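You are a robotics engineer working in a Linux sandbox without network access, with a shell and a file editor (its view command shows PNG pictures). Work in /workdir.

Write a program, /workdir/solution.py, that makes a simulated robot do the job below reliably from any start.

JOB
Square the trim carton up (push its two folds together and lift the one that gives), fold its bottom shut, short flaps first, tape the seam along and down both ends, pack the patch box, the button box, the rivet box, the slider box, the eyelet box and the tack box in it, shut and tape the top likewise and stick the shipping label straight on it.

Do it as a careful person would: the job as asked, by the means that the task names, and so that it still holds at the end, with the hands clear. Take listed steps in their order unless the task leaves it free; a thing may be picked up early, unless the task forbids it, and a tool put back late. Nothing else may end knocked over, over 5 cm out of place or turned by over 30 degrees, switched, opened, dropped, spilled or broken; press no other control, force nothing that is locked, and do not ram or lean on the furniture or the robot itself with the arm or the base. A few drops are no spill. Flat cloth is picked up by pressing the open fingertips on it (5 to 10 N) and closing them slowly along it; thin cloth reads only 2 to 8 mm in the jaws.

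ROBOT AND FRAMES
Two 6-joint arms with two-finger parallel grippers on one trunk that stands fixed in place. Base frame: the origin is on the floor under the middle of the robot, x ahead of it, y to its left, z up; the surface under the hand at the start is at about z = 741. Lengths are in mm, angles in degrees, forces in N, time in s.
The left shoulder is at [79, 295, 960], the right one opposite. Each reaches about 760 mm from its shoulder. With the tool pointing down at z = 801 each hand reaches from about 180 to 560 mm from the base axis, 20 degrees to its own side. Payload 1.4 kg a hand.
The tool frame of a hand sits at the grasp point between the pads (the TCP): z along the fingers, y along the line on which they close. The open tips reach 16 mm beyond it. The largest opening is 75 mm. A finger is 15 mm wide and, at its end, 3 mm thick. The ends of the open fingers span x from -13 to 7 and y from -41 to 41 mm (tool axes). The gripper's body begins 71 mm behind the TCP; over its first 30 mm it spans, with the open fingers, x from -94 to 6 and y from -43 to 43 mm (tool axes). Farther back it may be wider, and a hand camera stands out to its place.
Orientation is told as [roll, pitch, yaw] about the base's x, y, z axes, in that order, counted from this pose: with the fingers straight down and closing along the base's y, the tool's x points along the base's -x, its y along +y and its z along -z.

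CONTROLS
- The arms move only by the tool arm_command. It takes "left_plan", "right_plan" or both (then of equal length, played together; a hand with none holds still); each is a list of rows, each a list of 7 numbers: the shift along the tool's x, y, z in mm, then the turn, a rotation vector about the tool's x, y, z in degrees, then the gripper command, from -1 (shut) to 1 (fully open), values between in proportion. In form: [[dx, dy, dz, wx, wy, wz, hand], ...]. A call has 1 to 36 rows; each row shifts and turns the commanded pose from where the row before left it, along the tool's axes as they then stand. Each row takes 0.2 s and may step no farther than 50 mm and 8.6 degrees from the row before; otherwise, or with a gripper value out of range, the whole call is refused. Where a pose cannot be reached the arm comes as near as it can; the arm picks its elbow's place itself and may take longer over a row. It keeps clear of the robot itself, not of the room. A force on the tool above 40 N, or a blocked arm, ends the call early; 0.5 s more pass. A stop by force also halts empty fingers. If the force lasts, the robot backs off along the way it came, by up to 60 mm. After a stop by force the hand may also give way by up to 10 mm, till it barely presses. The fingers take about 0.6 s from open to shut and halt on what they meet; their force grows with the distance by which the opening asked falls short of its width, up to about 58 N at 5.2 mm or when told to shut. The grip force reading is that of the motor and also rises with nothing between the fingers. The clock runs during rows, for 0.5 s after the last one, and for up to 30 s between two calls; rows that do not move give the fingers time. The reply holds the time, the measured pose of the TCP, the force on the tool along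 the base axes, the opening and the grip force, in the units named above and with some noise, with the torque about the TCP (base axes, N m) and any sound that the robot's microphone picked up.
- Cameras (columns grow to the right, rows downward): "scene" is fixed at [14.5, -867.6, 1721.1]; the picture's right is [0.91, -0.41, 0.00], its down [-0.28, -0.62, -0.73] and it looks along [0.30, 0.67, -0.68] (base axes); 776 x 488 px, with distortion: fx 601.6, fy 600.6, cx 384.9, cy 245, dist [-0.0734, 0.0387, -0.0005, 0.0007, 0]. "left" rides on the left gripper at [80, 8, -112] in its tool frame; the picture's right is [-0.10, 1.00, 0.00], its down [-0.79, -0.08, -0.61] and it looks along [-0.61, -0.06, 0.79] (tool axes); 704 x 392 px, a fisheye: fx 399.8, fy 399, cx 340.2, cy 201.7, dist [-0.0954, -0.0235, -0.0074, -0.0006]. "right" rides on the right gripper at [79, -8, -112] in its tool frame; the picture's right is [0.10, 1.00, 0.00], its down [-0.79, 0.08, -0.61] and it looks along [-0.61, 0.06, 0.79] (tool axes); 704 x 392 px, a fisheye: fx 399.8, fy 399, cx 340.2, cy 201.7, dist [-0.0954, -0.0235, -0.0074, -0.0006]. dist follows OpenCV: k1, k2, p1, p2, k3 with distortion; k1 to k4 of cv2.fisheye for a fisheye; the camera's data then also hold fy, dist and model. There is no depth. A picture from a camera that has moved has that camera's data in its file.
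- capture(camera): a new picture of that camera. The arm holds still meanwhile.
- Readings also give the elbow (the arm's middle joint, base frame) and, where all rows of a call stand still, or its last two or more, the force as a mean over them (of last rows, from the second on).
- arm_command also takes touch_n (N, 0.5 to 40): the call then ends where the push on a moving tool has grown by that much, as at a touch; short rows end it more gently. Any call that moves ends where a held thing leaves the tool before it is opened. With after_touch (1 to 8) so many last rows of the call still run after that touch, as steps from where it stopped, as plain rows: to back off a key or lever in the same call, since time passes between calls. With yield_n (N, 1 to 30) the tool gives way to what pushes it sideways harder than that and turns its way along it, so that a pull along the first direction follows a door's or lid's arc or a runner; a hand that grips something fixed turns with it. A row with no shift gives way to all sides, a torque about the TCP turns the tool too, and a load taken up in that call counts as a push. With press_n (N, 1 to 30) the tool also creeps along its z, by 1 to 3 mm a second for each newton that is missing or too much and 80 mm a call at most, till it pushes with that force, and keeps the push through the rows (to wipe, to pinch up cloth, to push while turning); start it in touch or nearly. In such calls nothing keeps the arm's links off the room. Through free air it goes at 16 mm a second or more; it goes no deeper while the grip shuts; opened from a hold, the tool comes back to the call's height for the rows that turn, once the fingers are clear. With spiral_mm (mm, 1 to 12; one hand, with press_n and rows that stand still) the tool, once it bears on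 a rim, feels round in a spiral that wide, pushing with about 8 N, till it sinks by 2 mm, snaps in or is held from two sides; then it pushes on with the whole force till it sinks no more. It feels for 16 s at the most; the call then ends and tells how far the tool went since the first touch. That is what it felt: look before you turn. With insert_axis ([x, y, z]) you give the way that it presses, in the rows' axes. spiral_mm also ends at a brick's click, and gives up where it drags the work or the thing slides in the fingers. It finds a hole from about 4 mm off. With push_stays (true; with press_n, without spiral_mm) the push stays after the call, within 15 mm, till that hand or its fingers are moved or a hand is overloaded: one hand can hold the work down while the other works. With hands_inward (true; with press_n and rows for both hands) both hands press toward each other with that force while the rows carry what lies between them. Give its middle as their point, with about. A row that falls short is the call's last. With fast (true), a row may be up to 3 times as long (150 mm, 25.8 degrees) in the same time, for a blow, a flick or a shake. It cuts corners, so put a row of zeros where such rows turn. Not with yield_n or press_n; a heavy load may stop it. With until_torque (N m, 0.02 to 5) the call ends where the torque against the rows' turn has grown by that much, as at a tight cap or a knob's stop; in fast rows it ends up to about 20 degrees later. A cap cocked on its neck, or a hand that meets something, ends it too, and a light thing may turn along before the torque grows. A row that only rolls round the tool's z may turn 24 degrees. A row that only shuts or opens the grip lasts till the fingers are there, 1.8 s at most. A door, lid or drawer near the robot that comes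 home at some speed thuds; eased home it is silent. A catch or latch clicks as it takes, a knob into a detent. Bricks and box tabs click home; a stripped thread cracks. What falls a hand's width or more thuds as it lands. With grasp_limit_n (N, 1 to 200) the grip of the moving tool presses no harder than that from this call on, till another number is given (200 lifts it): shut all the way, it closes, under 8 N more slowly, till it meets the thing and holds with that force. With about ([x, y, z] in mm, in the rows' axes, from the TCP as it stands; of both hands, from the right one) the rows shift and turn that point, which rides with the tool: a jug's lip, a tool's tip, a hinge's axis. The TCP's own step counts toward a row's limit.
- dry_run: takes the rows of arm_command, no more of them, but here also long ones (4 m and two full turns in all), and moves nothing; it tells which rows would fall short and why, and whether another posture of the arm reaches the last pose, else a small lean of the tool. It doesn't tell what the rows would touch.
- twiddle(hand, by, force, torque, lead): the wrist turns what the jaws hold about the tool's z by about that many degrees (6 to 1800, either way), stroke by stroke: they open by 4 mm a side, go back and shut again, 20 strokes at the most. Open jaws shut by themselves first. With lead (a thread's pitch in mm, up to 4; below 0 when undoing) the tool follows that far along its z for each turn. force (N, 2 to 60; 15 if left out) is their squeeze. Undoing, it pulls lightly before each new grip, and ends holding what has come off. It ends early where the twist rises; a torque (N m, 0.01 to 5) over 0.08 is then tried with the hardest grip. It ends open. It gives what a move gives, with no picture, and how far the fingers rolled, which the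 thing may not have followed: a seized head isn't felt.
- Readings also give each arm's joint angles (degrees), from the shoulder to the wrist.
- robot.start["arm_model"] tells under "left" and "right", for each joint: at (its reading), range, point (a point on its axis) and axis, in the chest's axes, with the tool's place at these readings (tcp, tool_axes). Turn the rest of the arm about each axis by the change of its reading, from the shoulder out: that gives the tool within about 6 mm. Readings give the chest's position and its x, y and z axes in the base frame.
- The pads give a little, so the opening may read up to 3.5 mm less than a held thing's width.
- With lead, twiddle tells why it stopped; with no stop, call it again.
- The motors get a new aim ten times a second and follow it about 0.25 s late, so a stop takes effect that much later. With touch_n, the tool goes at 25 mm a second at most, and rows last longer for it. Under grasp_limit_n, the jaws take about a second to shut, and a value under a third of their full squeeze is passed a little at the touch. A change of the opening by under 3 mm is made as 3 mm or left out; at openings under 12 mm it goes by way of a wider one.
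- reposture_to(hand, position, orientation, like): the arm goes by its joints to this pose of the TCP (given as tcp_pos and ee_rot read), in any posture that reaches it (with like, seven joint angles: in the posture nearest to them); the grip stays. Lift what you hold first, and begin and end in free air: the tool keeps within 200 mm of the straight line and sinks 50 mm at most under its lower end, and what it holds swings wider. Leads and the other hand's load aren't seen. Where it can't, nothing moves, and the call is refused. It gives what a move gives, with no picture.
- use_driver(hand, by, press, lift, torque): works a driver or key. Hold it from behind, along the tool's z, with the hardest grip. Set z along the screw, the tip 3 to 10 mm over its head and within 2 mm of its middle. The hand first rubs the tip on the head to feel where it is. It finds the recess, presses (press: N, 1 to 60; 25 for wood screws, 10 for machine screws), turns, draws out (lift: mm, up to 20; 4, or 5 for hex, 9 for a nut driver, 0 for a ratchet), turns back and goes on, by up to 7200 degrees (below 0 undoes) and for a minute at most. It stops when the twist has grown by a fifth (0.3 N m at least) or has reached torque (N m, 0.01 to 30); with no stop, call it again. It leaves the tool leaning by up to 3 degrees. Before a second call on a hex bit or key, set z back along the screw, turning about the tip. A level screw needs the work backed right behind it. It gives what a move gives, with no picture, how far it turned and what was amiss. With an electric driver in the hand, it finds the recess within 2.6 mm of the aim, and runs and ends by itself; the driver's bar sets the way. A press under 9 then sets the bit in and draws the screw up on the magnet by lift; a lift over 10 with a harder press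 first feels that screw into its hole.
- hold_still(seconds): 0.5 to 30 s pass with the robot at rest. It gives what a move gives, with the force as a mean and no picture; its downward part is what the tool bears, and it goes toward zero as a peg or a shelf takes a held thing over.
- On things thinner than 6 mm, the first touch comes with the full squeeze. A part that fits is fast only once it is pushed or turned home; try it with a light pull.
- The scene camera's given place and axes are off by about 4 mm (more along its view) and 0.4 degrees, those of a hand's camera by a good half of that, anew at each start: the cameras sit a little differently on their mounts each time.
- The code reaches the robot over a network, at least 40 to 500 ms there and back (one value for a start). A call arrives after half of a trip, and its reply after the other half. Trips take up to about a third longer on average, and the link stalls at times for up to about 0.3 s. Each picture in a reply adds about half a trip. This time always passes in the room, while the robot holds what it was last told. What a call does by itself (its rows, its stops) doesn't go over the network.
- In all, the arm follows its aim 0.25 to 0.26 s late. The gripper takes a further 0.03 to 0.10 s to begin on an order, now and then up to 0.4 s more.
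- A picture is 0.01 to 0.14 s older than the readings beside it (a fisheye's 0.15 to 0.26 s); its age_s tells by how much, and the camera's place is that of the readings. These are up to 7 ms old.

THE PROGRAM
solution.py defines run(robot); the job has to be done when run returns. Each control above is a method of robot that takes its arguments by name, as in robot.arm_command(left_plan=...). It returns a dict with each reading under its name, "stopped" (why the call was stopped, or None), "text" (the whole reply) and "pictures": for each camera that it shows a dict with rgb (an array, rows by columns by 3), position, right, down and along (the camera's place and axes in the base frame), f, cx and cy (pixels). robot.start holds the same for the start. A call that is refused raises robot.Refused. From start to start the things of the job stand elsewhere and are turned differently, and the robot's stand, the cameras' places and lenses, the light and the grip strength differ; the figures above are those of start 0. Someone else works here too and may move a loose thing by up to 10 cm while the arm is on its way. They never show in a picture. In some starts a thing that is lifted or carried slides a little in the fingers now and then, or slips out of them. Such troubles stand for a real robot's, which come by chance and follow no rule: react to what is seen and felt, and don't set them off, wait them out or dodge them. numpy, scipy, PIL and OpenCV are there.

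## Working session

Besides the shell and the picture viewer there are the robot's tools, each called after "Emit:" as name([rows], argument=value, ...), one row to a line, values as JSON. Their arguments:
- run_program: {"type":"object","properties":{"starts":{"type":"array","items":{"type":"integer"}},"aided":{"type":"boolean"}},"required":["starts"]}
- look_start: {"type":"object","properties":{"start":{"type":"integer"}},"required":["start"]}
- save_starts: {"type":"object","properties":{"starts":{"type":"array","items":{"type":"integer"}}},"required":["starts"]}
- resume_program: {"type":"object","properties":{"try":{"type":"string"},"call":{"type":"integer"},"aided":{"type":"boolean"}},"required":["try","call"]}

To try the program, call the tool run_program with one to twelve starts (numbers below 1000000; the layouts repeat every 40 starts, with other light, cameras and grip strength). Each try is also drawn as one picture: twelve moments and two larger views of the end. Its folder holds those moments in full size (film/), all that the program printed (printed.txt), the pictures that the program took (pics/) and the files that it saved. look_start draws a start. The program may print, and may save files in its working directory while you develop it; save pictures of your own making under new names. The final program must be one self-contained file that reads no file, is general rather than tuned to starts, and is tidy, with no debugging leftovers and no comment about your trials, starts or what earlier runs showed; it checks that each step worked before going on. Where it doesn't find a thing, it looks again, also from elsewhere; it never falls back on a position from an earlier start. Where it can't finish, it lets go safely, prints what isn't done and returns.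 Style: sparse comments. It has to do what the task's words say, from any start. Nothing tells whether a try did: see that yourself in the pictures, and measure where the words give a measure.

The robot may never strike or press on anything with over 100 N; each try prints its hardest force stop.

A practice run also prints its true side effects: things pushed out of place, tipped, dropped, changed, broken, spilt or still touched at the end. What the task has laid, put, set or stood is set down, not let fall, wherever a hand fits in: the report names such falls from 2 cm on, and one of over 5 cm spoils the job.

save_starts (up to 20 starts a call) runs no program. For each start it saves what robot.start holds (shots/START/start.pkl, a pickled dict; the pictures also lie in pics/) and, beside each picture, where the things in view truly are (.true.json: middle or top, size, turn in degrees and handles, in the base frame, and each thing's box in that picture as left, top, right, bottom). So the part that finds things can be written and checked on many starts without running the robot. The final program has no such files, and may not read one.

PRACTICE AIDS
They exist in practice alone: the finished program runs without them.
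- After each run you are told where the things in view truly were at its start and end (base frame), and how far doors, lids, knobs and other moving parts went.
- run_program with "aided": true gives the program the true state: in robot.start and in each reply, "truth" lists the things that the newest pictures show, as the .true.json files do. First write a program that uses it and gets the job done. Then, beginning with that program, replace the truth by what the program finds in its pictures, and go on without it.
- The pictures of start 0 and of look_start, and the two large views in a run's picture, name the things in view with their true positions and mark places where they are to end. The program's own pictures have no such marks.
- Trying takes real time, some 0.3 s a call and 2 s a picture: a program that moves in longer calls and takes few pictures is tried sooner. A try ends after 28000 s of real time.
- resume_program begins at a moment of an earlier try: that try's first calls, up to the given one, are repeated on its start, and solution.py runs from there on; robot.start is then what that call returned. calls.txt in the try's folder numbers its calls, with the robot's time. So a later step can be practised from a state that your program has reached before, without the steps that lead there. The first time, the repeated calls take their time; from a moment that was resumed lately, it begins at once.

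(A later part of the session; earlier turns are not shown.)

View /workdir/tmp/m.png

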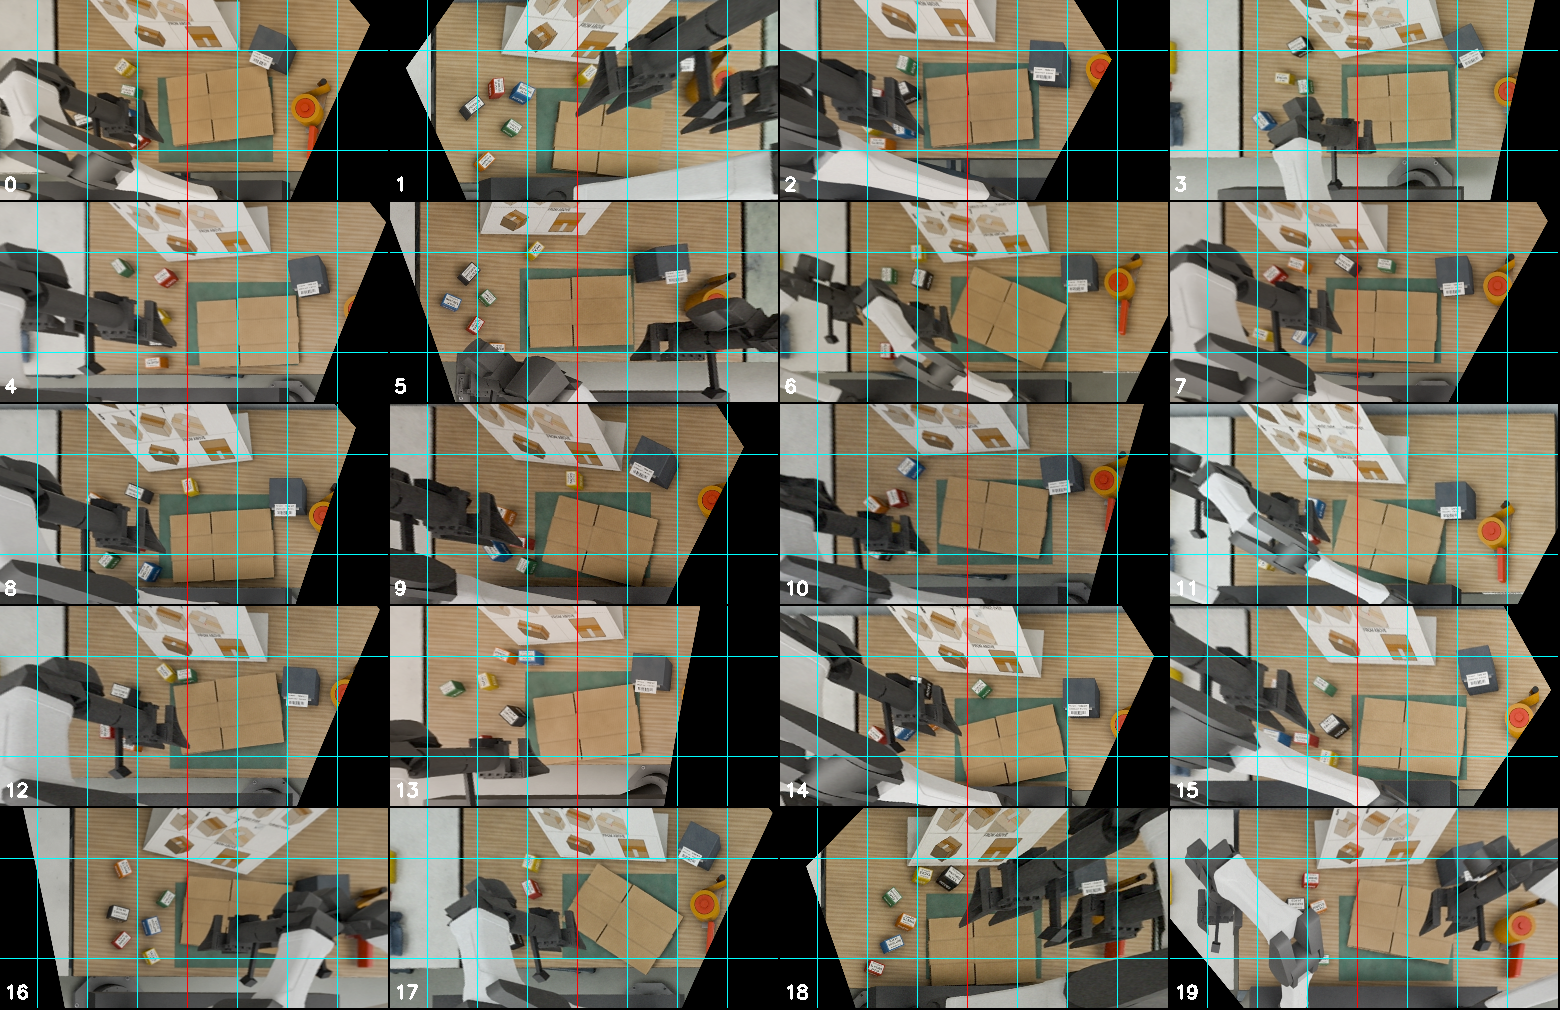

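```bash
cd /workdir; python3 - <<'E'
s=open('h2.py').read()
i=s.index("SLOTS = "); j=s.index("PAD = ")
s=s[:i]+'''SLOTS = {"patch box": (-12, 0, 14), "button box": (7, 0, 4), "rivet box": (-15, 36, 8),
         "slider box": (9, 34, 4), "tack box": (-16, 66, 5), "eyelet box": (10, 64, 4)}
'''+s[j:]
i=s.index("def pack_grip"); j=s.index("def true_boxes")
s=s[:i]+'''def pack_grip(a, box, name):
    return max((fits(a, "left", [P, back(P, 85), (P[0] + EZ*65, P[1])]), how) for flip in (1,-1) for how in [(1, flip, 0, 0, -10)] for P in [box_grip(box, *how)])
def pack(a, C, boxes, name):
    s = "left"; set_boxes(a, boxes, name)
    sc, how = pack_grip(a, boxes[name], name); print("pack", name, round(sc))
    held = pick(a, s, boxes, name, how)
    n, h, roll = SLOTS[name]; along = unit(C.R[:,0]*V(1,1,0))*np.sign(C.R[1,0]); across = np.cross(EZ, along)
    half = V(*BOXES[name])/2; out = np.sign(n)
    def at(up):
        T = turn(along, roll*out); R = np.column_stack([-along*how[1], -across*how[1], EZ])
        if holding(held, V(0,0,0), R)[1][:,0] @ along < 0: R = R @ rz(180)
        return holding(held, V(*C.centre[:2], TABLE + 4 + h + up) + across*n + T @ (across*out*half[1] + EZ*half[2]), T @ R)
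    way = [(V(*C.centre[:2], z) + along*(-10 - 1.7*tip) + across*6, axes(-EZ*cos(tip) - along*sin(tip), along)) for z, tip in ((985, 14), (905, 0), (830 + h*0.9, 0))]
    a.travel(left=way[0])
    a.go(left=way[1:], step=25)
    m1 = a.reach(s, at(40), 3, tolerance=2); m2 = a.reach(s, at(-1))
    print("   set", m1, m2, a.width(s))
    a.jaws(s, min(OPEN, (2*half[1] + 7)/37.5 - 1)); a.load[s] = np.zeros((0,4))
    m3 = a.reach(s, back(at(0), 28))
    a.go(left=way[:0:-1], step=25)
    a.picture(s)
    a.go(left=way[0])
    for k in SLOTS:
        t = a.robot.cur.get(k)
        if t and k not in boxes: d = V(*t["centre"]) - C.centre; print("   lies", k, I([d@along, d@across, t["centre"][2] - BOXES[k][2]/2]), t["yaw"], t["tilt"])
'''+s[j:]
s=s.replace("half[2] - 10) + x*off","half[2] - 9) + x*off")
open('h2.py','w').write(s)
E
cat > r1.py <<'E'
def run(robot):
    a = mkarms(robot); r = a.robot
    C = see(a, stand(379,42,0,793,flaps=(0,0,0,0,90,90,90,90)))
    boxes = {n: box_at(n, *v) for n, v in {"patch box": (414,428,-121), "button box": (325,491,-136), "slider box": (504,487,28), "rivet box": (494,307,-19), "tack box": (361,346,72)}.items()}; set_boxes(a, boxes)
    C = turn_carton(a, C, 400, 30, -15)
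    for name in [n for n in BOXES if n != "eyelet box"]:
        set_boxes(a, boxes, name)
        if pack_grip(a, boxes[name], name)[0] < 6: restage(a, boxes, name, None)
        pack(a, C, boxes, name); C = see(a, C)
    a.travel(left=look_pose(a, "left", C.centre, C.centre + V(-30,0,300))); a.picture("left")
E
cat h1.py h2.py r1.py > t1.py; time V=1 python3 mk.py t1.py 53 316 | grep -v "err\|up w\|put\|fixed0"
```

```text
mock ok, 180 s (cpu 3)
pack patch box 33
pick patch box (1, -1, 0, 0, -10) miss [-0.6 -0.3  0. ] [-0.2 -0.1  0. ] w 0 0
   set [-0.  0. -0.] [ 0.5 -0.6  2.3] 0
! #341 l:cam-carton5=6
pack button box 38
pick button box (1, -1, 0, 0, -10) miss [-0.2 -0.1  0. ] [-0.2 -0.1  0. ] w 0 0
   set [ 0.5 -0.1  0. ] [-0.3  0.3  0. ] 0
! #360 l:cam-carton5=6 l:arm-carton7=1
pack rivet box 23
pick rivet box (1, 1, 0, 0, -10) miss [-0.7 -0.1  0.1] [-0.2 -0.1  0. ] w 0 0
! #377 l:cam-carton5=6
   set [-0.  0.  0.] [-0.  0.  0.] 0
! #378 l:cam-carton5=6
! #379 l:cam-carton5=5
pack slider box 8
pick slider box (1, 1, 0, 0, -10) miss [-0.7 -0.3  0.1] [-0.3 -0.1  0. ] w 0 0
! #395 l:cam-carton5=7
   set [ 0.2  0.2 -0.7] [-0.2  0.2  0.8] 0
! #396 l:cam-carton5=7
! #397 l:cam-carton5=7
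pack tack box 36
pick tack box (1, 1, 0, 0, -10) miss [-0.2 -0.  -0. ] [-0.1 -0.   0. ] w 0 0
   set [-0.  0. -0.] [ 0.3 -0.3  0.4] 0

real	0m4.099s
user	0m3.966s
sys	0m0.116s
```

Emit:
resume_program(try="053_start7", call=316, aided=true)

```text
start 7: the program ran to its end; ended at 758 s after 117 calls; force stops 0; side effects: none; picture: runs/055_start7/film.png
truly, at the start (base frame, mm): trim carton middle [406.0, -35.0, 743.0], turned -93.0 degrees; patch box middle [633.0, 15.0, 759.0], turned -124.0 degrees; trim carton inside top [361.0, -33.0, 829.0], turned -93.0 degrees; button box middle [359.0, 185.0, 757.0], turned 148.0 degrees; rivet box middle [633.0, 206.0, 755.0], turned -108.0 degrees; slider box middle [594.0, 301.0, 755.0], turned -48.0 degrees; eyelet box middle [635.0, -131.0, 754.0], turned 81.0 degrees; tack box middle [361.0, 346.0, 754.0], turned 72.0 degrees; shipping label middle [516.0, -414.0, 815.0], turned -85.0 degrees; trim carton front bottom flap middle [312.0, -30.0, 743.0], turned to 0.0 degrees (shut 90.0, open 0.0); trim carton left bottom flap middle [318.0, 5.0, 750.0], turned to 0.0 degrees (shut 90.0, open 0.0); trim carton left wall middle [408.0, 1.0, 750.0], turned to 2.0 degrees (shut 90.0, open 0.0); trim carton back bottom flap middle [305.0, -200.0, 753.0], turned to 0.0 degrees (shut 90.0, open 0.0); trim carton back wall middle [398.0, -204.0, 753.0], turned to 178.0 degrees (shut 90.0, open 0.0); trim carton right bottom flap middle [307.0, -235.0, 746.0], turned to -0.0 degrees (shut 90.0, open 0.0); trim carton right wall middle [397.0, -240.0, 746.0], turned to 2.0 degrees (shut 90.0, open 0.0)
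truly, at the end (base frame, mm): trim carton middle [473.0, 7.0, 793.0], turned -106.0 degrees; patch box middle [423.0, 19.0, 763.0], turned 73.0 degrees; trim carton inside top [390.0, 30.0, 749.0], turned -106.0 degrees; button box middle [357.0, 38.0, 762.0], turned 76.0 degrees; rivet box middle [416.0, 22.0, 796.0], turned -106.0 degrees; slider box middle [355.0, 29.0, 794.0], turned -105.0 degrees; eyelet box middle [635.0, -131.0, 754.0], turned 81.0 degrees; tack box middle [418.0, 21.0, 825.0], turned -106.0 degrees; shipping label middle [516.0, -414.0, 815.0], turned -85.0 degrees; trim carton back top flap middle [304.0, 47.0, 887.0], turned to -0.3 degrees (shut 90.0, open 0.0); trim carton front top flap middle [473.0, 7.0, 887.0], turned to 0.1 degrees (shut 90.0, open 0.0); trim carton left top flap middle [422.0, 145.0, 883.0], turned to -0.5 degrees (shut 90.0, open 0.0); trim carton right top flap middle [356.0, -91.0, 883.0], turned to -0.7 degrees (shut 90.0, open 0.0); trim carton back wall middle [305.0, 47.0, 793.0], turned to 92.2 degrees (shut 90.0, open 0.0); trim carton left wall middle [422.0, 144.0, 793.0], turned to 87.8 degrees (shut 90.0, open 0.0); trim carton right wall middle [356.0, -90.0, 793.0], turned to 87.8 degrees (shut 90.0, open 0.0)
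truly, parts that move: trim carton front bottom flap turns from 90 (shut) to 0 (open) degrees: 0 at the start, 0 to 90.1 on the way, 90.1 at the end; trim carton left bottom flap turns from 90 (shut) to 0 (open) degrees: 0 at the start, 0 to 89.9 on the way, 89.9 at the end; trim carton left wall turns from 90 (shut) to 0 (open) degrees: 2 at the start, 2 to 87.8 on the way, 87.8 at the end; trim carton back bottom flap turns from 90 (shut) to 0 (open) degrees: 0 at the start, 0 to 90.2 on the way, 90.1 at the end; trim carton back wall turns from 90 (shut) to 0 (open) degrees: 178 at the start, 92.2 to 178 on the way, 92.2 at the end; trim carton right bottom flap turns from 90 (shut) to 0 (open) degrees: -0 at the start, -0 to 89.9 on the way, 89.9 at the end; trim carton right wall turns from 90 (shut) to 0 (open) degrees: 2 at the start, 2 to 87.8 on the way, 87.8 at the end; trim carton left top flap turns from 90 (shut) to 0 (open) degrees: -0.5 at the start, -0.5 to -0.5 on the way, -0.5 at the end
```

```bash
cd /workdir; ./lastpic.sh 4 0.55 None "-11,-8,-5,-4,-3,-2,-1" | cut -c1-150
```

```text
      #317 C 379,43,793 yaw -1 e3 0,0,100 shear 92 flaps 0,0,1,0 | 90,90,90,90 e2
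      #323 C 388,27,793 yaw -16 e3 0,0,100 shear 92 flaps 0,0,0,0 | 90,90,90,90 e1
      #326 C 388,27,793 yaw -16 e3 0,0,100 shear 92 flaps 0,0,0,0 | 90,90,90,90 e1
pack patch box 33
  see patch box [414.0, 428.0, 758.0] -121.0 0
pick patch box (1, -1, 0, 0, -10) miss [ 0.1  0.7 -0.1] [3.5 2.4 3.9] w 49.1 13.7
   up w 49.1
   set [-3.2  3.6 -2.2] [ 0.1 -1.8  4. ] 49.1
   lies patch box 1,-36,745 73.0 0
   lies eyelet box -86,-280,740 81.0 0
      #348 C 388,27,793 yaw -15 e3 0,0,100 shear 92 flaps 0,0,0,0 | 90,90,90,90 e2
pack button box 38
  see button box [325.0, 491.0, 757.0] -136.0 0
pick button box (1, -1, 0, 0, -10) miss [-0.5 -0.2  0.2] [-0.4  0.3  1.4] w 44.5 12.0
   up w 44.5
   set [-1.1 -0.3 -0.2] [-2.3  1.2  2.9] 44.5
   lies patch box 2,-35,745 73.0 0
   lies button box 3,33,745 76.0 0
   lies eyelet box -86,-280,740 81.0 0
      #366 C 389,27,793 yaw -16 e3 0,0,100 shear 92 flaps 0,0,0,-1 | 90,90,90,90 e2
pack rivet box 23
  see rivet box [494.0, 307.0, 755.0] -19.0 0
pick rivet box (1, 1, 0, 0, -10) miss [-0.7  1.  -4.2] [ 2.3 -0.1  7.8] w 41.3 15.2
   up w 41.3
   set [-4.9  5.  -6.7] [-2.4  4.8  3.9] 41.3
   lies patch box 2,-35,745 73.0 0
   lies button box 2,34,745 76.0 0
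   lies rivet box 3,-27,781 -106.0 0
   lies eyelet box -85,-279,740 81.0 0
      #388 C 389,27,793 yaw -16 e3 0,0,100 shear 92 flaps 0,0,0,-1 | 90,90,90,90 e2
pack slider box 8
  see slider box [504.0, 487.0, 755.0] 28.0 0
pick slider box (1, 1, 0, 0, -10) miss [ 0.2 -0.8 -2.2] [1.9 0.6 5.4] w 41.3 12.2
   up w 41.3
   set [-3.4  3.1 -2. ] [-0.9  2.2  3.2] 41.3
   lies patch box 2,-35,745 73.0 0
   lies button box 2,34,745 76.0 0
   lies rivet box 3,-27,781 -106.0 0
   lies slider box -7,33,779 -105.0 0
   lies eyelet box -85,-279,740 81.0 0
      #410 C 389,27,793 yaw -16 e3 0,0,100 shear 92 flaps 0,0,0,-1 | 90,90,90,90 e2
pack tack box 36
  see tack box [361.0, 346.0, 754.0] 72.0 0
pick tack box (1, 1, 0, 0, -10) miss [-0.1 -0.6 -0.4] [-0.6 -1.  -1.5] w 39.4 13.9
   up w 39.4
   set [-3.1  4.6 -4.3] [-0.9  1.   3.1] 39.4
   lies patch box 2,-35,745 73.0 0
   lies button box 2,34,745 76.0 0
   lies rivet box 3,-27,781 -106.0 0
   lies slider box -7,33,779 -105.0 0
   lies tack box 2,-30,811 -106.0 0
   lies eyelet box -85,-279,740 81.0 0
      #431 C 389,27,793 yaw -16 e3 0,0,100 shear 92 flaps 0,0,0,-1 | 90,90,90,90 e2
```

View /workdir/tmp/m.png

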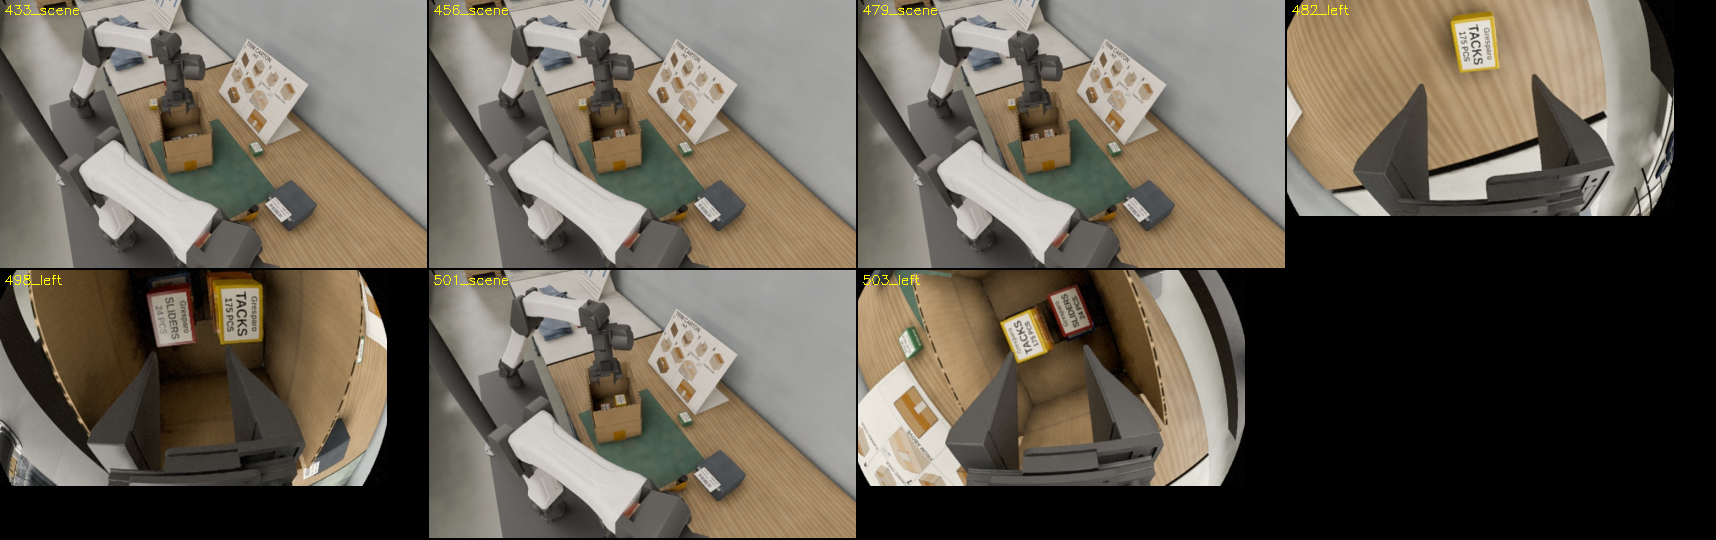

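```bash
cd /workdir; cat > k28.py <<'E'
from dev2 import *
np.set_printoptions(precision=2,floatmode='fixed',sign=' ')
a=arms(7); s='left'; k=a.nominal[s]
S=[json.loads(l) for l in open('runs/055_start7/state.txt')]
pc=pq=None
for x in S:
    if not 367<=x['n']<=404: continue
    q0=np.array(x['last'][s+'_joint angles'])[Kin.J]
    c=k.ik(np.array(x['cmd'][s][0]),np.array(x['cmd'][s][1]),q0)[0]
    if pc is not None and np.abs(c-pc).max()>0.02: print(x['n'],'dc',np.clip(c-pc,-9,9)[:4],'dq',np.clip(q0-pq,-9,9)[:4],'lag',(c-q0)[:4])
    pc,pq=c,q0
E
python3 k28.py
```

```text
368 dc [-9.00  9.00  9.00 -9.00] dq [-9.00  9.00  9.00 -9.00] lag [-0.13  0.47  0.18  0.60]
370 dc [-0.24  4.15  6.43 -9.00] dq [ 0.10  3.60  7.30 -9.00] lag [-0.46  1.02 -0.69  0.65]
371 dc [-0.39  0.54 -1.00  0.67] dq [-0.30  1.30 -1.40  1.10] lag [-0.55  0.26 -0.29  0.23]
372 dc [-0.20 -1.70  0.82 -1.05] dq [-0.30 -0.50  0.90 -1.30] lag [-0.45 -0.94 -0.37  0.48]
373 dc [ 0.41  3.42  1.65 -4.18] dq [ 0.20  1.70  1.40 -3.80] lag [-0.24  0.78 -0.12  0.10]
376 dc [-0.00 -5.28 -5.72  9.00] dq [ 0.00 -3.20 -5.20  9.00] lag [-0.34 -1.40 -0.94  1.01]
377 dc [ 9.00 -9.00 -9.00  9.00] dq [ 9.00 -9.00 -9.00  9.00] lag [-0.11  0.86 -2.63  0.83]
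378 dc [ 1.96  4.90  9.00 -9.00] dq [ 2.30  3.90  9.00 -9.00] lag [-0.45  1.86 -2.50  1.08]
379 dc [-2.42  2.15 -1.14 -6.86] dq [-2.10  2.40 -0.40 -6.90] lag [-0.76  1.62 -3.24  1.12]
380 dc [-0.06  0.00 -0.00 -0.01] dq [ 0.00  0.00 -0.20  0.00] lag [-0.82  1.62 -3.04  1.11]
381 dc [-0.09 -0.00  0.00 -0.19] dq [-0.10  0.10  0.10 -0.30] lag [-0.82  1.52 -3.14  1.22]
382 dc [-0.01  2.91  4.62 -7.28] dq [-0.10  2.10  3.70 -6.50] lag [-0.73  2.32 -2.22  0.44]
384 dc [ 0.82 -3.42 -1.68  4.76] dq [ 0.40 -2.00 -1.00  4.10] lag [-0.31  0.60 -2.90  1.60]
385 dc [ 1.76 -3.14 -9.00  9.00] dq [ 1.80 -3.50 -8.20  9.00] lag [-0.35  0.96 -3.72  1.91]
387 dc [-1.96 -3.40 -9.00  9.00] dq [-1.90 -3.70 -9.00  9.00] lag [-0.41  1.26 -3.82  1.82]
390 dc [-9.00  9.00 -9.00 -0.12] dq [-9.00  9.00 -9.00  1.40] lag [-0.40 -1.07  1.33 -0.40]
392 dc [-0.62 -1.54  9.00 -9.00] dq [-0.40 -0.60  9.00 -9.00] lag [-0.62 -2.01  2.05 -1.08]
393 dc [-0.19  0.01  0.18 -0.37] dq [-0.30  0.00  0.10 -0.50] lag [-0.51 -2.00  2.12 -0.95]
394 dc [ 0.07 -0.00  0.01  0.41] dq [ 0.10 -0.20  0.70 -0.20] lag [-0.54 -1.80  1.43 -0.34]
395 dc [-0.05  2.51  3.17 -5.14] dq [ 0.00  0.90  3.20 -4.80] lag [-0.59 -0.19  1.40 -0.68]
398 dc [-0.00 -2.89 -9.00  9.00] dq [-0.30 -1.10 -9.00  9.00] lag [-0.39 -2.58  1.40 -0.48]
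399 dc [ 9.00 -9.00  9.00  6.29] dq [ 9.00 -9.00  9.00  4.60] lag [-0.10  0.84 -2.79  1.20]
400 dc [ 1.96  5.02  9.00 -9.00] dq [ 2.20  4.40  9.00 -9.00] lag [-0.34  1.46 -1.65  0.73]
401 dc [-0.07  0.21  3.81 -0.27] dq [ 0.00  0.00  4.50 -0.80] lag [-0.41  1.67 -2.34  1.27]
402 dc [-0.42  0.05  0.00  0.86] dq [-0.20  0.10  0.00  0.60] lag [-0.63  1.62 -2.34  1.53]
403 dc [ 0.01  0.00 -0.00  0.00] dq [ 0.00  0.00  0.00  0.00] lag [-0.63  1.62 -2.34  1.53]
404 dc [ 0.00  3.32  4.12 -7.81] dq [-0.10  3.20  3.10 -6.50] lag [-0.53  1.74 -1.32  0.22]
```

```bash
cd /workdir; ls runs/055_start7; cat > k29.py <<'E'
from dev2 import *
s='left'
for run in ('036_start7','053_start7','055_start7'):
  S=[json.loads(l) for l in open('runs/%s/state.txt'%run)]; print(run); pc=None; o=''
  for x in S:
    if run>'053' and run<'054' and x['n']>340: break
    p,R=map(np.array,x['cmd'][s]); pr=np.array(x['last'][s+'_tcp_pos']); Rr=rpy(*x['last'][s+'_ee_rot'])
    if pc is not None and norm(p-pc)>(60 if run>'04' else 200): w=rotvec(R@Rr.T); o+='%d:[%s|%.1f %.1f %.1f] '%(x['n'],I(p-pr),*w)
    pc=p
  print(o)
E
python3 k29.py
```

```text
calls.txt
film
film.png
log.txt
pics
printed.txt
solution.py
state.txt
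036_start7
2:[-1,2,3|0.3 -0.2 -0.2] 8:[0,1,-5|0.6 -0.4 0.3] 11:[-2,3,0|0.1 0.3 -0.2] 20:[-1,1,2|-0.1 -0.6 -0.4] 23:[0,1,-1|-0.6 0.6 1.0] 29:[2,-3,0|0.3 -0.5 -0.1] 35:[0,0,0|-0.4 -0.2 -0.2] 38:[-1,0,2|0.2 -0.7 -0.3] 65:[2,2,7|-0.1 -1.2 -0.1] 74:[-2,0,-1|0.4 0.0 -0.7] 80:[-2,1,5|0.4 -1.0 0.7] 
053_start7
222:[4,-2,0|-0.1 0.3 0.7] 224:[-1,1,-3|0.1 0.9 1.4] 230:[6,-2,8|-0.2 -0.9 0.9] 231:[-4,0,2|-0.3 0.1 1.6] 232:[-7,-3,-5|-0.6 0.4 1.4] 234:[-2,0,6|0.3 -0.7 1.3] 237:[-1,2,-4|-0.0 0.3 0.4] 239:[-3,2,-7|0.3 0.8 1.2] 245:[4,2,13|-0.1 -1.5 1.0] 246:[-1,5,9|0.7 -1.3 1.7] 247:[-7,3,-8|0.1 0.5 1.7] 249:[-6,2,5|0.3 -0.1 1.7] 252:[4,3,-4|0.1 0.0 0.7] 260:[9,1,20|-0.6 -2.3 0.8] 261:[4,5,9|0.4 -1.4 1.8] 262:[0,6,-8|0.8 -0.1 1.5] 264:[3,-1,6|0.2 -1.0 1.1] 267:[5,0,-4|0.3 0.1 0.5] 275:[10,-2,17|-1.0 -1.6 0.8] 276:[-1,0,9|0.4 -1.5 0.6] 277:[-5,-2,-6|-0.4 0.7 1.1] 279:[-1,2,7|0.5 -0.6 0.8] 283:[5,-2,-1|-0.2 0.2 0.8] 284:[-29,-27,12|-5.0 4.8 -5.7] 288:[6,2,-3|0.2 0.6 1.0] 291:[5,-2,1|0.1 -0.4 0.9] 292:[30,-36,49|-12.0 -6.8 2.3] 294:[-9,-31,9|-6.1 0.2 -5.1] 296:[0,1,-2|0.3 1.0 0.8] 300:[-6,-34,22|-4.4 -2.1 -7.4] 302:[4,-29,2|-6.4 0.9 2.2] 304:[2,1,-2|0.5 0.8 0.8] 309:[-4,-31,21|-4.8 -1.9 -6.3] 313:[1,2,-2|0.5 0.4 0.7] 318:[-3,2,7|0.5 -0.7 1.0] 320:[-6,1,-2|0.2 0.8 1.5] 326:[-1,2,7|0.3 -0.6 1.0] 327:[6,0,-6|1.0 0.6 1.4] 328:[4,-1,-6|1.1 0.3 1.1] 329:[4,3,-7|1.1 0.2 1.2] 334:[5,-3,7|-0.5 -0.5 1.2] 336:[7,-1,8|-0.7 -0.3 0.9] 339:[-5,0,2|0.3 0.0 1.8] 
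055_start7
319:[4,1,0|0.6 0.0 1.3] 320:[2,-1,-3|0.7 0.3 1.4] 325:[5,-1,6|-0.1 -0.8 1.1] 328:[-7,1,-3|-0.1 1.1 1.7] 336:[1,2,12|0.8 -1.2 1.1] 337:[5,-2,1|0.5 -0.3 0.8] 338:[5,1,-2|0.9 -0.2 1.1] 345:[4,-2,8|-0.7 -0.4 0.9] 347:[6,0,9|-0.8 -0.6 0.8] 350:[-7,1,5|0.6 -0.1 1.6] 356:[-2,3,10|1.1 -0.6 1.1] 357:[7,-1,-4|0.7 -0.3 0.7] 358:[5,1,-3|0.9 -0.3 1.1] 363:[6,-4,9|-0.5 -0.9 0.6] 365:[5,-1,7|-0.5 -0.5 0.9] 368:[-4,2,-4|0.5 1.1 1.5] 376:[3,2,14|0.1 -1.2 1.1] 377:[4,-2,5|-0.4 -0.7 1.1] 378:[7,1,-2|1.0 -0.4 1.3] 385:[6,-4,8|-0.7 -0.5 1.1] 387:[6,-1,8|-0.4 -0.5 0.9] 390:[-3,3,3|0.3 0.0 1.4] 398:[0,4,15|0.9 -1.4 1.2] 399:[5,-1,6|0.0 -0.9 0.9] 400:[4,1,-3|0.7 -0.0 1.3] 407:[7,-1,9|-0.4 -1.2 0.7] 409:[7,0,9|-0.2 -0.3 1.0] 412:[0,0,4|0.7 -0.5 1.8] 419:[5,0,8|0.6 -1.1 1.0] 420:[5,-3,-2|0.7 -0.0 0.7] 421:[6,-1,-2|0.6 -0.3 1.4] 430:[9,0,6|-0.6 -0.5 1.0] 432:[6,0,5|-0.2 -0.4 1.9] 
```

```bash
cd /workdir; for r in 039 041 043 044; do echo "== $r"; head -3 runs/${r}_start7/calls.txt | head -0; grep -o "^RESUME = {'n': [0-9]*" runs/${r}_start7/solution.py; sed -n '/^def run/,$p' runs/${r}_start7/solution.py; done; cat runs/041_start7/log.txt runs/043_start7/log.txt runs/047_start7/log.txt| cut -c1-130
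```

```text
== 039
RESUME = {'n': 78
def run(robot):
    a = mkarms(robot)
    C = stand(401,2,-2)
    ix = {"left":1,"right":3}
    HW = {s: hinge(C, ix[s]) for s in SIDES}
    def P(s,*x,**k): return pusher(a,s,*HW[s],*x,**k)
    def G(*xs):
        for x in xs: a.go(step=12,**{s:P(s,*x)[0] for s in SIDES})
    up = [(90,61,30,75,0),(60,66,38,75,0),(45,72,45,75,0)]
    down = [(75,62,33,75,380,10),(90,61,30,75,400,0),(105,60,28,73,420,0),(120,60,26,62,440,0)]
    G(*up); C = see(a,C)
    for k in range(3):
        G(*down); C = see(a,C); G(*up); C = see(a,C)
    G(*down); C = see(a,C)
    a.last = a.robot.hold_still(seconds=30); a.last = a.robot.hold_still(seconds=30); C = see(a,C); G(*up); C = see(a,C)
    a.last = a.robot.hold_still(seconds=20); C = see(a,C)
== 041
RESUME = {'n': 114
def run(robot):
    a = mkarms(robot); r = a.robot
    C = see(a, stand(388,-47,55,flaps=(0,90,0,90,0,0,0,0)))
    ix = {"left":0,"right":2}; gam = {"left":32,"right":10}
    HW = {s: hinge(C, ix[s]) for s in SIDES}
    def P(s,*x,**k): return pusher(a,s,*HW[s],*x,gam=gam[s],**k)
    a.go(rows=3, **{s:(*a.cmd[s],SHUT) for s in SIDES})
    a.travel(**{s:P(s,0,70,50,0,0,off=30)[0] for s in SIDES})
    push_pair(a, C, ix, gam, [(th,70,50-th*20/90,0) for th in np.arange(0,91,7.5)], True)
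    a.go(step=12,**{s:[P(s,th,r_,35,0,0,off=o)[0] for th,r_,o in ((70,68,0),(45,68,0),(30,80,30))] for s in SIDES})
    C.flaps[[0,2]] = 48; C = see(a, C); r.mem["C"] = (C.centre, C.R, C.shear, C.flaps)
    a.picture("left")
    a.travel(left=REST)
    take_gun(a, *r.mem["gun"], gun_grip(20)); gun_seen(a)
    a.jaws("left", 1)
    a.travel(left=straddle(a,C,50,35,72,0,up=85)[0])
    for up,gap,F in [(50,72,2),(35,62,12),(18,52,15),(0,48,17)]:
        P,pt,X = straddle(a,C,50,35,gap,F,up=up)
        a.go(left=P, step=10); print(up, I(a.force("left",pt)), I(tipat(a,"left",pt)-X))
        C = see(a, C)
== 043
RESUME = {'n': 174
def run(robot):
    a = mkarms(robot); r = a.robot
    C = stand(385,-49,55,flaps=(90,90,90,90,0,0,0,0)); expect(a, C)
    T = Taper(a, C, gun_grip(20))
    T.to(-10,12,8, fm=1,fz=-9)
    a.go(left=straddle(a,C,60,35,48,0,up=12)[0], step=12); shot(a,C)
    H,w = hinge(C,0)
    side = lambda F,off: pusher(a,"left",H,w,90,34,35,0,F*34,gam=30,off=off)[0]
    a.go(left=[straddle(a,C,50,35,0,0,up=20,n=52)[0], side(0,12), side(16,0)], step=12); shot(a,C)
    for d,f in ((30,15),(65,24),(95,33),(115,40)): T.to(d,12,f, fm=1,fz=-6)
    shot(a,C)
    T.to(128,9,44, fm=0.5,fz=-3); T.to(135,0,46, fm=-1,fz=-2); shot(a,C)
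    T.to(135,-25,46, fm=-3,fz=-1); T.to(135,-52,46, fm=-3,fz=-1); shot(a,C)
    for f in (35,25,15,5):
        T.to(135,-52,f, fm=-3,fz=-1); shot(a,C)
    T.to(150,-70,5); T.to(175,-70,5); shot(a,C); T.to(185,40,15, step=15); shot(a,C)
    a.go(left=side(0,40), step=12); shot(a,C,"scene","left")
== 044
RESUME = {'n': 206
def run(robot):
    a = mkarms(robot); r = a.robot
    C = stand(384,-45,55,flaps=(90,90,90,90,0,0,0,0)); expect(a, C)
    put_gun(a, *r.mem["gun"], gun_grip(20)); gun_seen(a)
    a.jaws("left", 1); a.jaws("right", 1)
    m = C.R[:,0]
    a.travel(left=look_pose(a,"left",C.centre+m*122, C.centre+m*250+V(70,60,160))); shot(a,C,"left")
    a.travel(left=REST)
    a.travel(right=look_pose(a,"right",C.centre-m*122, C.centre-m*215+V(-110,-120,150))); shot(a,C,"right")
      #115 C 388,-46,877 yaw 55 e3 0,0,100 shear 88 flaps -2,88,0,89 | 0,0,0,0 e1
0 [('1,-2,0', '-3,2,-3'), ('3,4,-2', '-3,-2,2')]
      #119 C 384,-52,877 yaw 56 e3 0,0,100 shear 88 flaps -2,88,1,89 | 0,0,0,0 e2
7 [('0,-3,-1', '4,8,-4'), ('2,4,-1', '-2,0,3')]
15 [('-1,-4,-1', '6,9,-3'), ('4,5,-3', '-2,-3,1')]
22 [('-2,-6,-2', '10,12,-2'), ('5,7,-4', '-3,-4,0')]
30 [('-3,-6,-3', '10,11,-3'), ('5,7,-5', '-1,-2,1')]
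      #124 C 388,-47,877 yaw 55 e3 0,0,100 shear 88 flaps 26,88,27,89 | 0,0,0,0 e2
37 [('-3,-4,-3', '6,6,-6'), ('4,6,-5', '0,0,1')]
45 [('-3,-4,-4', '5,6,-5'), ('4,5,-6', '0,-2,1')]
52 [('-2,-4,-4', '5,6,-3'), ('3,4,-6', '0,-1,0')]
60 [('-2,-4,-5', '5,7,-2'), ('2,3,-6', '0,-1,-1')]
      #129 C 387,-48,877 yaw 55 e3 0,0,100 shear 88 flaps 60,89,62,89 | 0,0,0,0 e2
67 [('-2,-3,-5', '4,5,-3'), ('2,3,-7', '0,-3,0')]
75 [('-1,-2,-6', '3,5,-3'), ('2,3,-8', '-1,-4,-1')]
82 [('-1,-2,-6', '2,4,1'), ('1,1,-7', '-1,-4,-4')]
90 [('0,-1,-7', '2,4,1'), ('1,2,-10', '-1,-5,3')]
      #134 C 386,-49,877 yaw 55 e3 0,0,100 shear 88 flaps 90,90,90,90 | 0,0,0,0 e1
      #136 C 386,-49,877 yaw 55 e3 0,0,100 shear 88 flaps 48,89,49,89 | 0,0,0,0 e1
take r 329,-526,763 rpy 1,20,-120 lag 2,5,-5 F 1,1,-3 w 60.5 330,-525,763
lifted r 330,-522,838 rpy 0,21,-120 lag 0,-3,5 F -1,-1,1 w 21.8
   gun ([344.0, -458.0, 843.0], 60.0, 1, [[312.0, -548.0, 845.0]])
50 1,-1,-2 -8,6,-5
      #149 C 386,-49,877 yaw 55 e3 0,0,100 shear 88 flaps 51,89,49,89 | 0,0,0,0 e2
35 0,0,-9 -14,11,-16
      #151 C 386,-48,877 yaw 55 e3 0,0,100 shear 88 flaps 72,89,73,89 | 0,0,0,0 e2
18 1,0,-12 -17,10,-16
      #153 C 386,-48,877 yaw 55 e3 0,0,100 shear 88 flaps 89,90,90,90 | 0,0,0,0 e2
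0 3,-2,-21 -16,9,1
      #155 C 386,-48,877 yaw 55 e3 0,0,100 shear 88 flaps 90,90,90,90 | 0,0,0,0 e2
#175 (-10, 12, 8) at 15,-1,14 phi 4 roll -1 F 0,0,-11 w 21.8 L -4,0,-21
      #177 C 385,-49,877 yaw 55 e3 0,0,100 shear 88 flaps 90,90,90,90 | 0,0,0,0 e2
      #179 C 385,-49,877 yaw 55 e3 0,0,100 shear 88 flaps 90,90,90,90 | 0,0,0,0 e2
#180 (30, 12, 15) at 32,0,13 phi 14 roll -0 F 0,-1,-7 w 21.8 L -2,1,-16
#181 (65, 12, 24) at 68,3,13 phi 22 roll -0 F 0,-2,-8 w 21.8 L -2,0,-16
#182 (95, 12, 33) at 94,1,13 phi 32 roll -0 F 0,-1,-6 w 21.8 L -2,0,-16
#183 (115, 12, 40) at 114,-2,13 phi 39 roll -0 F 0,0,-6 w 21.8 L -2,1,-16
      #184 C 386,-49,877 yaw 55 e3 0,0,100 shear 88 flaps 90,90,90,90 | -1,0,0,0 e2
#185 (128, 9, 44) at 140,-1,-3 phi 41 roll 1 F 0,0,-1 w 21.8 L -2,1,-16
#186 (135, 0, 46) at 133,2,-3 phi 45 roll 0 F -1,0,0 w 21.8 L -2,0,-16
      #187 C 385,-49,877 yaw 55 e3 0,0,100 shear 88 flaps 90,90,90,90 | 0,0,0,0 e2
#188 (135, -25, 46) at 135,-2,-22 phi 45 roll -1 F -3,0,-1 w 21.8 L -2,0,-16
#189 (135, -52, 46) at 136,-1,-49 phi 45 roll -0 F -3,-1,-1 w 21.8 L -2,0,-16
      #190 C 385,-49,877 yaw 55 e3 0,0,100 shear 88 flaps 90,90,90,90 | 0,0,0,0 e2
#191 (135, -52, 35) at 141,-1,-52 phi 34 roll -1 F -4,-2,-3 w 21.8 L -2,0,-16
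      #192 C 386,-49,877 yaw 55 e3 0,0,100 shear 88 flaps 90,90,90,90 | -1,0,0,0 e2
#193 (135, -52, 25) at 146,-9,-45 phi 24 roll -2 F -4,-1,-3 w 21.8 L -2,0,-16
      #194 C 386,-49,877 yaw 55 e3 0,0,100 shear 88 flaps 90,90,90,90 | 0,0,0,0 e2
#195 (135, -52, 15) at 150,-13,-34 phi 13 roll -4 F -4,-1,-4 w 21.8 L -2,0,-16
      #196 C 386,-49,877 yaw 55 e3 0,0,100 shear 88 flaps 90,90,90,90 | 0,0,0,0 e2
#197 (135, -52, 5) at 153,-14,-26 phi 3 roll -5 F -4,0,-4 w 21.8 L -2,0,-16
      #198 C 386,-49,877 yaw 55 e3 0,0,100 shear 88 flaps 90,90,90,90 | 0,0,0,0 e2
#199 (150, -70, 5) at 166,-11,-34 phi 2 roll -7 F -1,-2,-6 w 21.8 L -2,0,-16
#200 (175, -70, 5) at 182,4,-45 phi 3 roll -5 F 0,-2,-5 w 21.8 L -2,0,-16
      #201 C 386,-49,877 yaw 55 e3 0,0,100 shear 88 flaps 90,90,90,90 | 0,0,0,0 e2
#202 (185, 40, 15) at 185,22,44 phi 14 roll -1 F 0,0,-1 w 21.8 L -2,0,-16
      #203 C 385,-49,877 yaw 55 e3 0,0,100 shear 88 flaps 90,90,90,90 | 0,0,0,0 e2
      #205 C 384,-45,877 yaw 55 e3 0,0,100 shear 88 flaps 90,90,90,90 | 0,0,0,0 e2
      #206 C 384,-45,877 yaw 55 e3 0,0,100 shear 88 flaps 90,90,90,90 | 0,0,0,0 e2
#185 (122, 12, 44) at 118,1,13 phi 44 roll -0 F 0,-1,-5 w 21.8 L -2,1,-16
#186 (128, 9, 45) at 119,2,12 phi 45 roll 0 F 1,0,-3 w 21.8 L -2,1,-16
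#187 (133, 0, 46) at 133,-5,2 phi 45 roll -1 F 0,0,-2 w 21.8 L -2,1,-16
#188 (134, -6, 46) at 136,-1,-9 phi 45 roll -0 F -2,0,-1 w 21.8 L -2,1,-16
  KEY #189 heard rip
  TEXT #189 heard: rip
#189 (134, -6, 46) at 125,10,-9 phi 47 roll 1 F -5,0,-1 w 21.8 L 0,0,-15
#190 (134, -14, 46) at 127,7,-14 phi 47 roll 1 F -7,-2,-3 w 21.8 L 0,0,-15
  KEY #191 heard rip
  TEXT #191 heard: rip
#191 (134, -22, 46) at 127,2,-21 phi 47 roll 1 F -7,-3,-3 w 21.8 L 0,0,-15
#192 (134, -30, 46) at 127,0,-29 phi 47 roll 1 F -7,-2,-3 w 21.8 L 0,0,-15
#193 (134, -38, 46) at 127,0,-37 phi 47 roll 1 F -7,-2,-3 w 21.8 L 0,0,-15
  KEY #194 heard rip
  TEXT #194 heard: rip
#194 (134, -46, 46) at 128,0,-45 phi 47 roll 1 F -7,-3,-3 w 21.8 L 0,0,-15
#195 (134, -54, 46) at 128,-1,-53 phi 47 roll 1 F -7,-2,-3 w 21.8 L 0,0,-15
      #196 C 395,-54,877 yaw 58 e3 0,0,100 shear 88 flaps 90,90,90,90 | 0,0,0,0 e1
#197 (134, -54, 46) at 131,-10,-53 phi 45 roll -1 F 0,-1,-1 w 21.8 L 0,0,-15
#198 (150, -54, 42) at 144,-5,-55 phi 42 roll -0 F 1,1,1 w 21.8 L 0,0,-15
#199 (165, -54, 35) at 164,-3,-55 phi 35 roll -0 F 0,0,-1 w 21.8 L 0,0,-15
#200 (180, -54, 30) at 180,-3,-55 phi 30 roll -0 F 0,1,0 w 21.8 L 0,0,-15
#201 (175, -10, 25) at 175,0,-12 phi 25 roll -0 F 0,0,0 w 21.8 L 0,0,-15
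  KEY #202 heard snap
  TEXT #202 heard: snap
#202 (160, 70, 25) at 162,1,74 phi 24 roll -1 F -1,-1,-2 w 21.8 L 0,0,-15
#203 (160, 150, 15) at 157,-1,156 phi 15 roll -1 F 0,-1,-2 w 21.8 L 0,0,-15
      #205 C 385,-43,877 yaw 59 e3 0,0,100 shear 88 flaps 90,90,90,90 | 0,0,0,0 e2
      #208 C 385,-43,877 yaw 59 e3 0,0,100 shear 88 flaps 90,90,90,90 | 0,0,0,0 e2
      #211 C 385,-43,877 yaw 59 e3 0,0,100 shear 88 flaps 90,90,90,90 | 0,0,0,0 e2
```

```bash
cd /workdir; for r in 042 045 046; do echo "== $r"; grep -o "^RESUME = {'n': [0-9]*" runs/${r}_start7/solution.py; sed -n '/^def run/,$p' runs/${r}_start7/solution.py; done; head -24 runs/042_start7/log.txt | cut -c1-130; cat runs/039_start7/log.txt | cut -c1-100;  cat runs/038_start7/log.txt | cut -c1-130 | grep -v "^      #"
```

```text
== 042
RESUME = {'n': 155
def run(robot):
    a = mkarms(robot); r = a.robot
    C = stand(386,-48,55,flaps=(90,90,90,90,0,0,0,0)); expect(a, C)
    T = Taper(a, C, gun_grip(20))
    a.travel(right=T.pose(-175,-45,-3), speed=0.7)
    T.to(-150,-48,-3, free=(0,1,2)); T.to(-145,-48,-3, free=(0,1,2)); shot(a,C)
    T.to(-135,-48,-3, fm=2, free=(1,2)); T.to(-135,-48,-3, fm=5, free=(1,2)); shot(a,C)
    T.to(-135,-25,-3, fm=5,fz=2); T.to(-135,-5,0, fm=4,fz=3); shot(a,C)
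    T.to(-131,9,2, fm=4,fz=-1); T.to(-120,12,4, fm=3,fz=-5); T.to(-90,12,6, fm=3,fz=-7); shot(a,C,"scene","left")
    T.to(-50,12,8, fm=3,fz=-8);T.to(-10,12,10, fm=3,fz=-8); shot(a,C,"scene","left")
== 045
RESUME = {'n': 184
def run(robot):
    a = mkarms(robot); r = a.robot
    C = stand(386,-49,55,flaps=(90,90,90,90,0,0,0,0)); expect(a, C)
    T = Taper(a, C, gun_grip(20))
    T.to(112,12,52,0,-6); T.to(112,12,65,0,-6); T.to(118,12,68,0,-5)
    for b in (20,45,70,90):
        T.to(122+12*sin(b), 12*cos(b)-1, 68, -4*sin(b)*sin(b), -4*cos(b))
    shot(a,C)
    T.to(134,-20,68,-4,0); T.to(134,-38,68,-4,0); T.to(134,-55,68,-4,0)
    shot(a,C)
    T.to(150,-60,68,0,0); T.to(165,-40,60,0,0); T.to(165,50,30,0,0)
    a.shift("left", EZ*80)
    O, G = r.mem["gun"]; P = on_gun(O, G, gun_grip(20)); a.travel(right=(P[0]+EZ*100, P[1]), speed=0.7)
    a.jaws("left", 1); m = C.R[:,0]
    a.travel(left=look_pose(a,"left",C.centre+m*122, C.centre+m*250+V(70,60,160))); shot(a,C,"left")
== 046
RESUME = {'n': 184
def run(robot):
    a = mkarms(robot); r = a.robot
    C = stand(386,-49,55,flaps=(90,90,90,90,0,0,0,0)); expect(a, C)
    T = Taper(a, C, gun_grip(20))
    T.to(112,12,46,0,-7)
    for b in (15,35,60,85):
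        T.to(122+12*sin(b), 12*cos(b)-1, 48, -6*sin(b), -6*cos(b))
    T.to(134,-12,48,-7,0); T.to(134,-22,48,-7,0); T.to(134,-32,48,-7,0)
    shot(a,C)
    T.to(134,-32,46,0,0); T.to(150,-30,42,0,0); T.to(160,10,35,0,0); T.to(160,70,25,0,0);  T.to(160,150,15,0,0)
    a.shift("left", EZ*80); a.room["fixed"].pop()
    O, G = r.mem["gun"]; P = on_gun(O, G, gun_grip(20)); a.travel(right=(P[0]+EZ*100, P[1]), speed=0.7)
    a.jaws("left", 1); m = C.R[:,0]
    a.travel(left=look_pose(a,"left",C.centre+m*122, C.centre+m*250+V(70,60,160))); shot(a,C,"left")
#157 (-150, -48, -3) at -149,4,-48 phi -4 roll -0 F 0,-1,-1 w 21.8 L -4,0,-21
#158 (-145, -48, -3) at -145,2,-48 phi -4 roll -0 F 0,-1,-1 w 21.8 L -4,0,-21
      #159 C 385,-49,877 yaw 55 e3 0,0,100 shear 88 flaps 90,90,90,90 | 0,0,0,0 e2
#160 (-135, -48, -3) at -147,3,-47 phi -2 roll -0 F 2,-1,-2 w 21.8 L -4,0,-21
#161 (-135, -48, -3) at -149,5,-47 phi -2 roll -0 F 5,-2,-2 w 21.8 L -4,0,-21
      #162 C 385,-49,877 yaw 55 e3 0,0,100 shear 88 flaps 90,90,90,90 | 0,0,0,0 e2
#163 (-135, -25, -3) at -149,1,-23 phi -2 roll -1 F 5,-2,-1 w 21.8 L -4,0,-21
#164 (-135, -5, 0) at -141,-14,11 phi 1 roll -3 F 3,-1,-1 w 21.8 L -4,0,-21
      #165 C 385,-49,877 yaw 55 e3 0,0,100 shear 88 flaps 90,90,90,90 | 0,0,0,0 e1
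#166 (-131, 9, 2) at -67,6,16 phi -8 roll -0 F 1,0,-5 w 21.8 L -4,0,-21
#167 (-120, 12, 4) at -61,7,16 phi -5 roll 0 F 1,-2,-9 w 21.8 L -4,0,-21
#168 (-90, 12, 6) at -45,0,17 phi -1 roll -0 F 1,-2,-12 w 21.8 L -4,0,-21
      #169 C 385,-49,877 yaw 55 e3 0,0,100 shear 88 flaps 90,90,90,90 | 0,0,0,0 e2
      #170 C 385,-49,877 yaw 55 e3 0,0,100 shear 88 flaps 90,90,90,90 | 0,0,0,0 e2
#171 (-50, 12, 8) at -13,-4,18 phi 2 roll -1 F 1,-2,-12 w 21.8 L -4,0,-21
#172 (-10, 12, 10) at 5,-4,19 phi 6 roll -1 F 1,-2,-12 w 21.8 L -4,0,-21
      #173 C 385,-49,877 yaw 55 e3 0,0,100 shear 88 flaps 90,90,90,90 | 0,0,0,0 e2
      #174 C 385,-49,877 yaw 55 e3 0,0,100 shear 88 flaps 90,90,90,90 | 0,0,0,0 e2
      #82 C 399,0,877 yaw -2 e3 0,0,100 shear 88 flaps -2,86,0,72 | 0,0,0,0 e2
      #87 C 399,0,877 yaw -2 e3 0,0,100 shear 88 flaps -2,136,0,137 | 0,0,0,0 e2
      #91 C 399,0,877 yaw -2 e3 0,0,100 shear 88 flaps -2,87,0,77 | 0,0,0,0 e2
      #96 C 399,0,877 yaw -2 e3 0,0,100 shear 87 flaps -2,137,0,139 | 0,0,0,0 e2
      #100 C 399,0,877 yaw -3 e3 0,0,100 shear 88 flaps -2,84,0,80 | 0,0,0,0 e2
      #105 C 398,0,877 yaw -3 e3 0,0,100 shear 88 flaps -2,139,0,139 | 0,0,0,0 e2
      #109 C 399,0,877 yaw -3 e3 0,0,100 shear 88 flaps -2,87,0,81 | 0,0,0,0 e2
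      #114 C 397,0,877 yaw -3 e3 0,0,100 shear 87 flaps -2,139,0,141 | 0,0,0,0 e2
      #117 C 397,0,877 yaw -3 e3 0,0,100 shear 87 flaps -2,139,0,140 | 0,0,0,0 e2
      #121 C 397,0,877 yaw -3 e3 0,0,100 shear 88 flaps -2,87,0,86 | 0,0,0,0 e2
      #123 C 397,0,877 yaw -3 e3 0,0,100 shear 88 flaps -2,87,0,86 | 0,0,0,0 e2
0 [('3,-3,0', '-2,1,-1', 74.9), ('2,3,-1', '-1,-3,1', 74.9)]
15 [('3,-7,-1', '1,8,-7', 74.9), ('1,7,-2', '2,-9,-4', 74.5)]
30 [('2,-9,-3', '2,13,-12', 74.9), ('1,8,-4', '2,-15,-11', 74.5)]
45 [('1,-6,-4', '1,10,-10', 74.9), ('0,6,-5', '2,-14,-8', 74.5)]
60 [('1,-4,-5', '-1,9,-7', 74.9), ('1,6,-6', '2,-14,-5', 74.9)]
75 [('1,-3,-6', '-1,8,-5', 74.9), ('0,4,-6', '2,-12,-5', 74.9)]
90 [('1,-2,-7', '-2,8,-6', 74.9), ('0,3,-7', '1,-11,-5', 74.9)]
105 [('0,-2,-7', '-2,10,-7', 74.9), ('0,2,-7', '-1,-11,-6', 74.9)]
120 [('0,-1,-7', '-6,9,-11', 62.0), ('0,1,-7', '-3,-11,-9', 62.0)]
135 [('0,0,-6', '-9,10,-15', 50.3), ('0,0,-6', '-7,-9,-12', 50.3)]
146 [('0,1,-6', '-13,9,-17', 40.6), ('-1,-1,-5', '-10,-11,-19', 40.6)]
```

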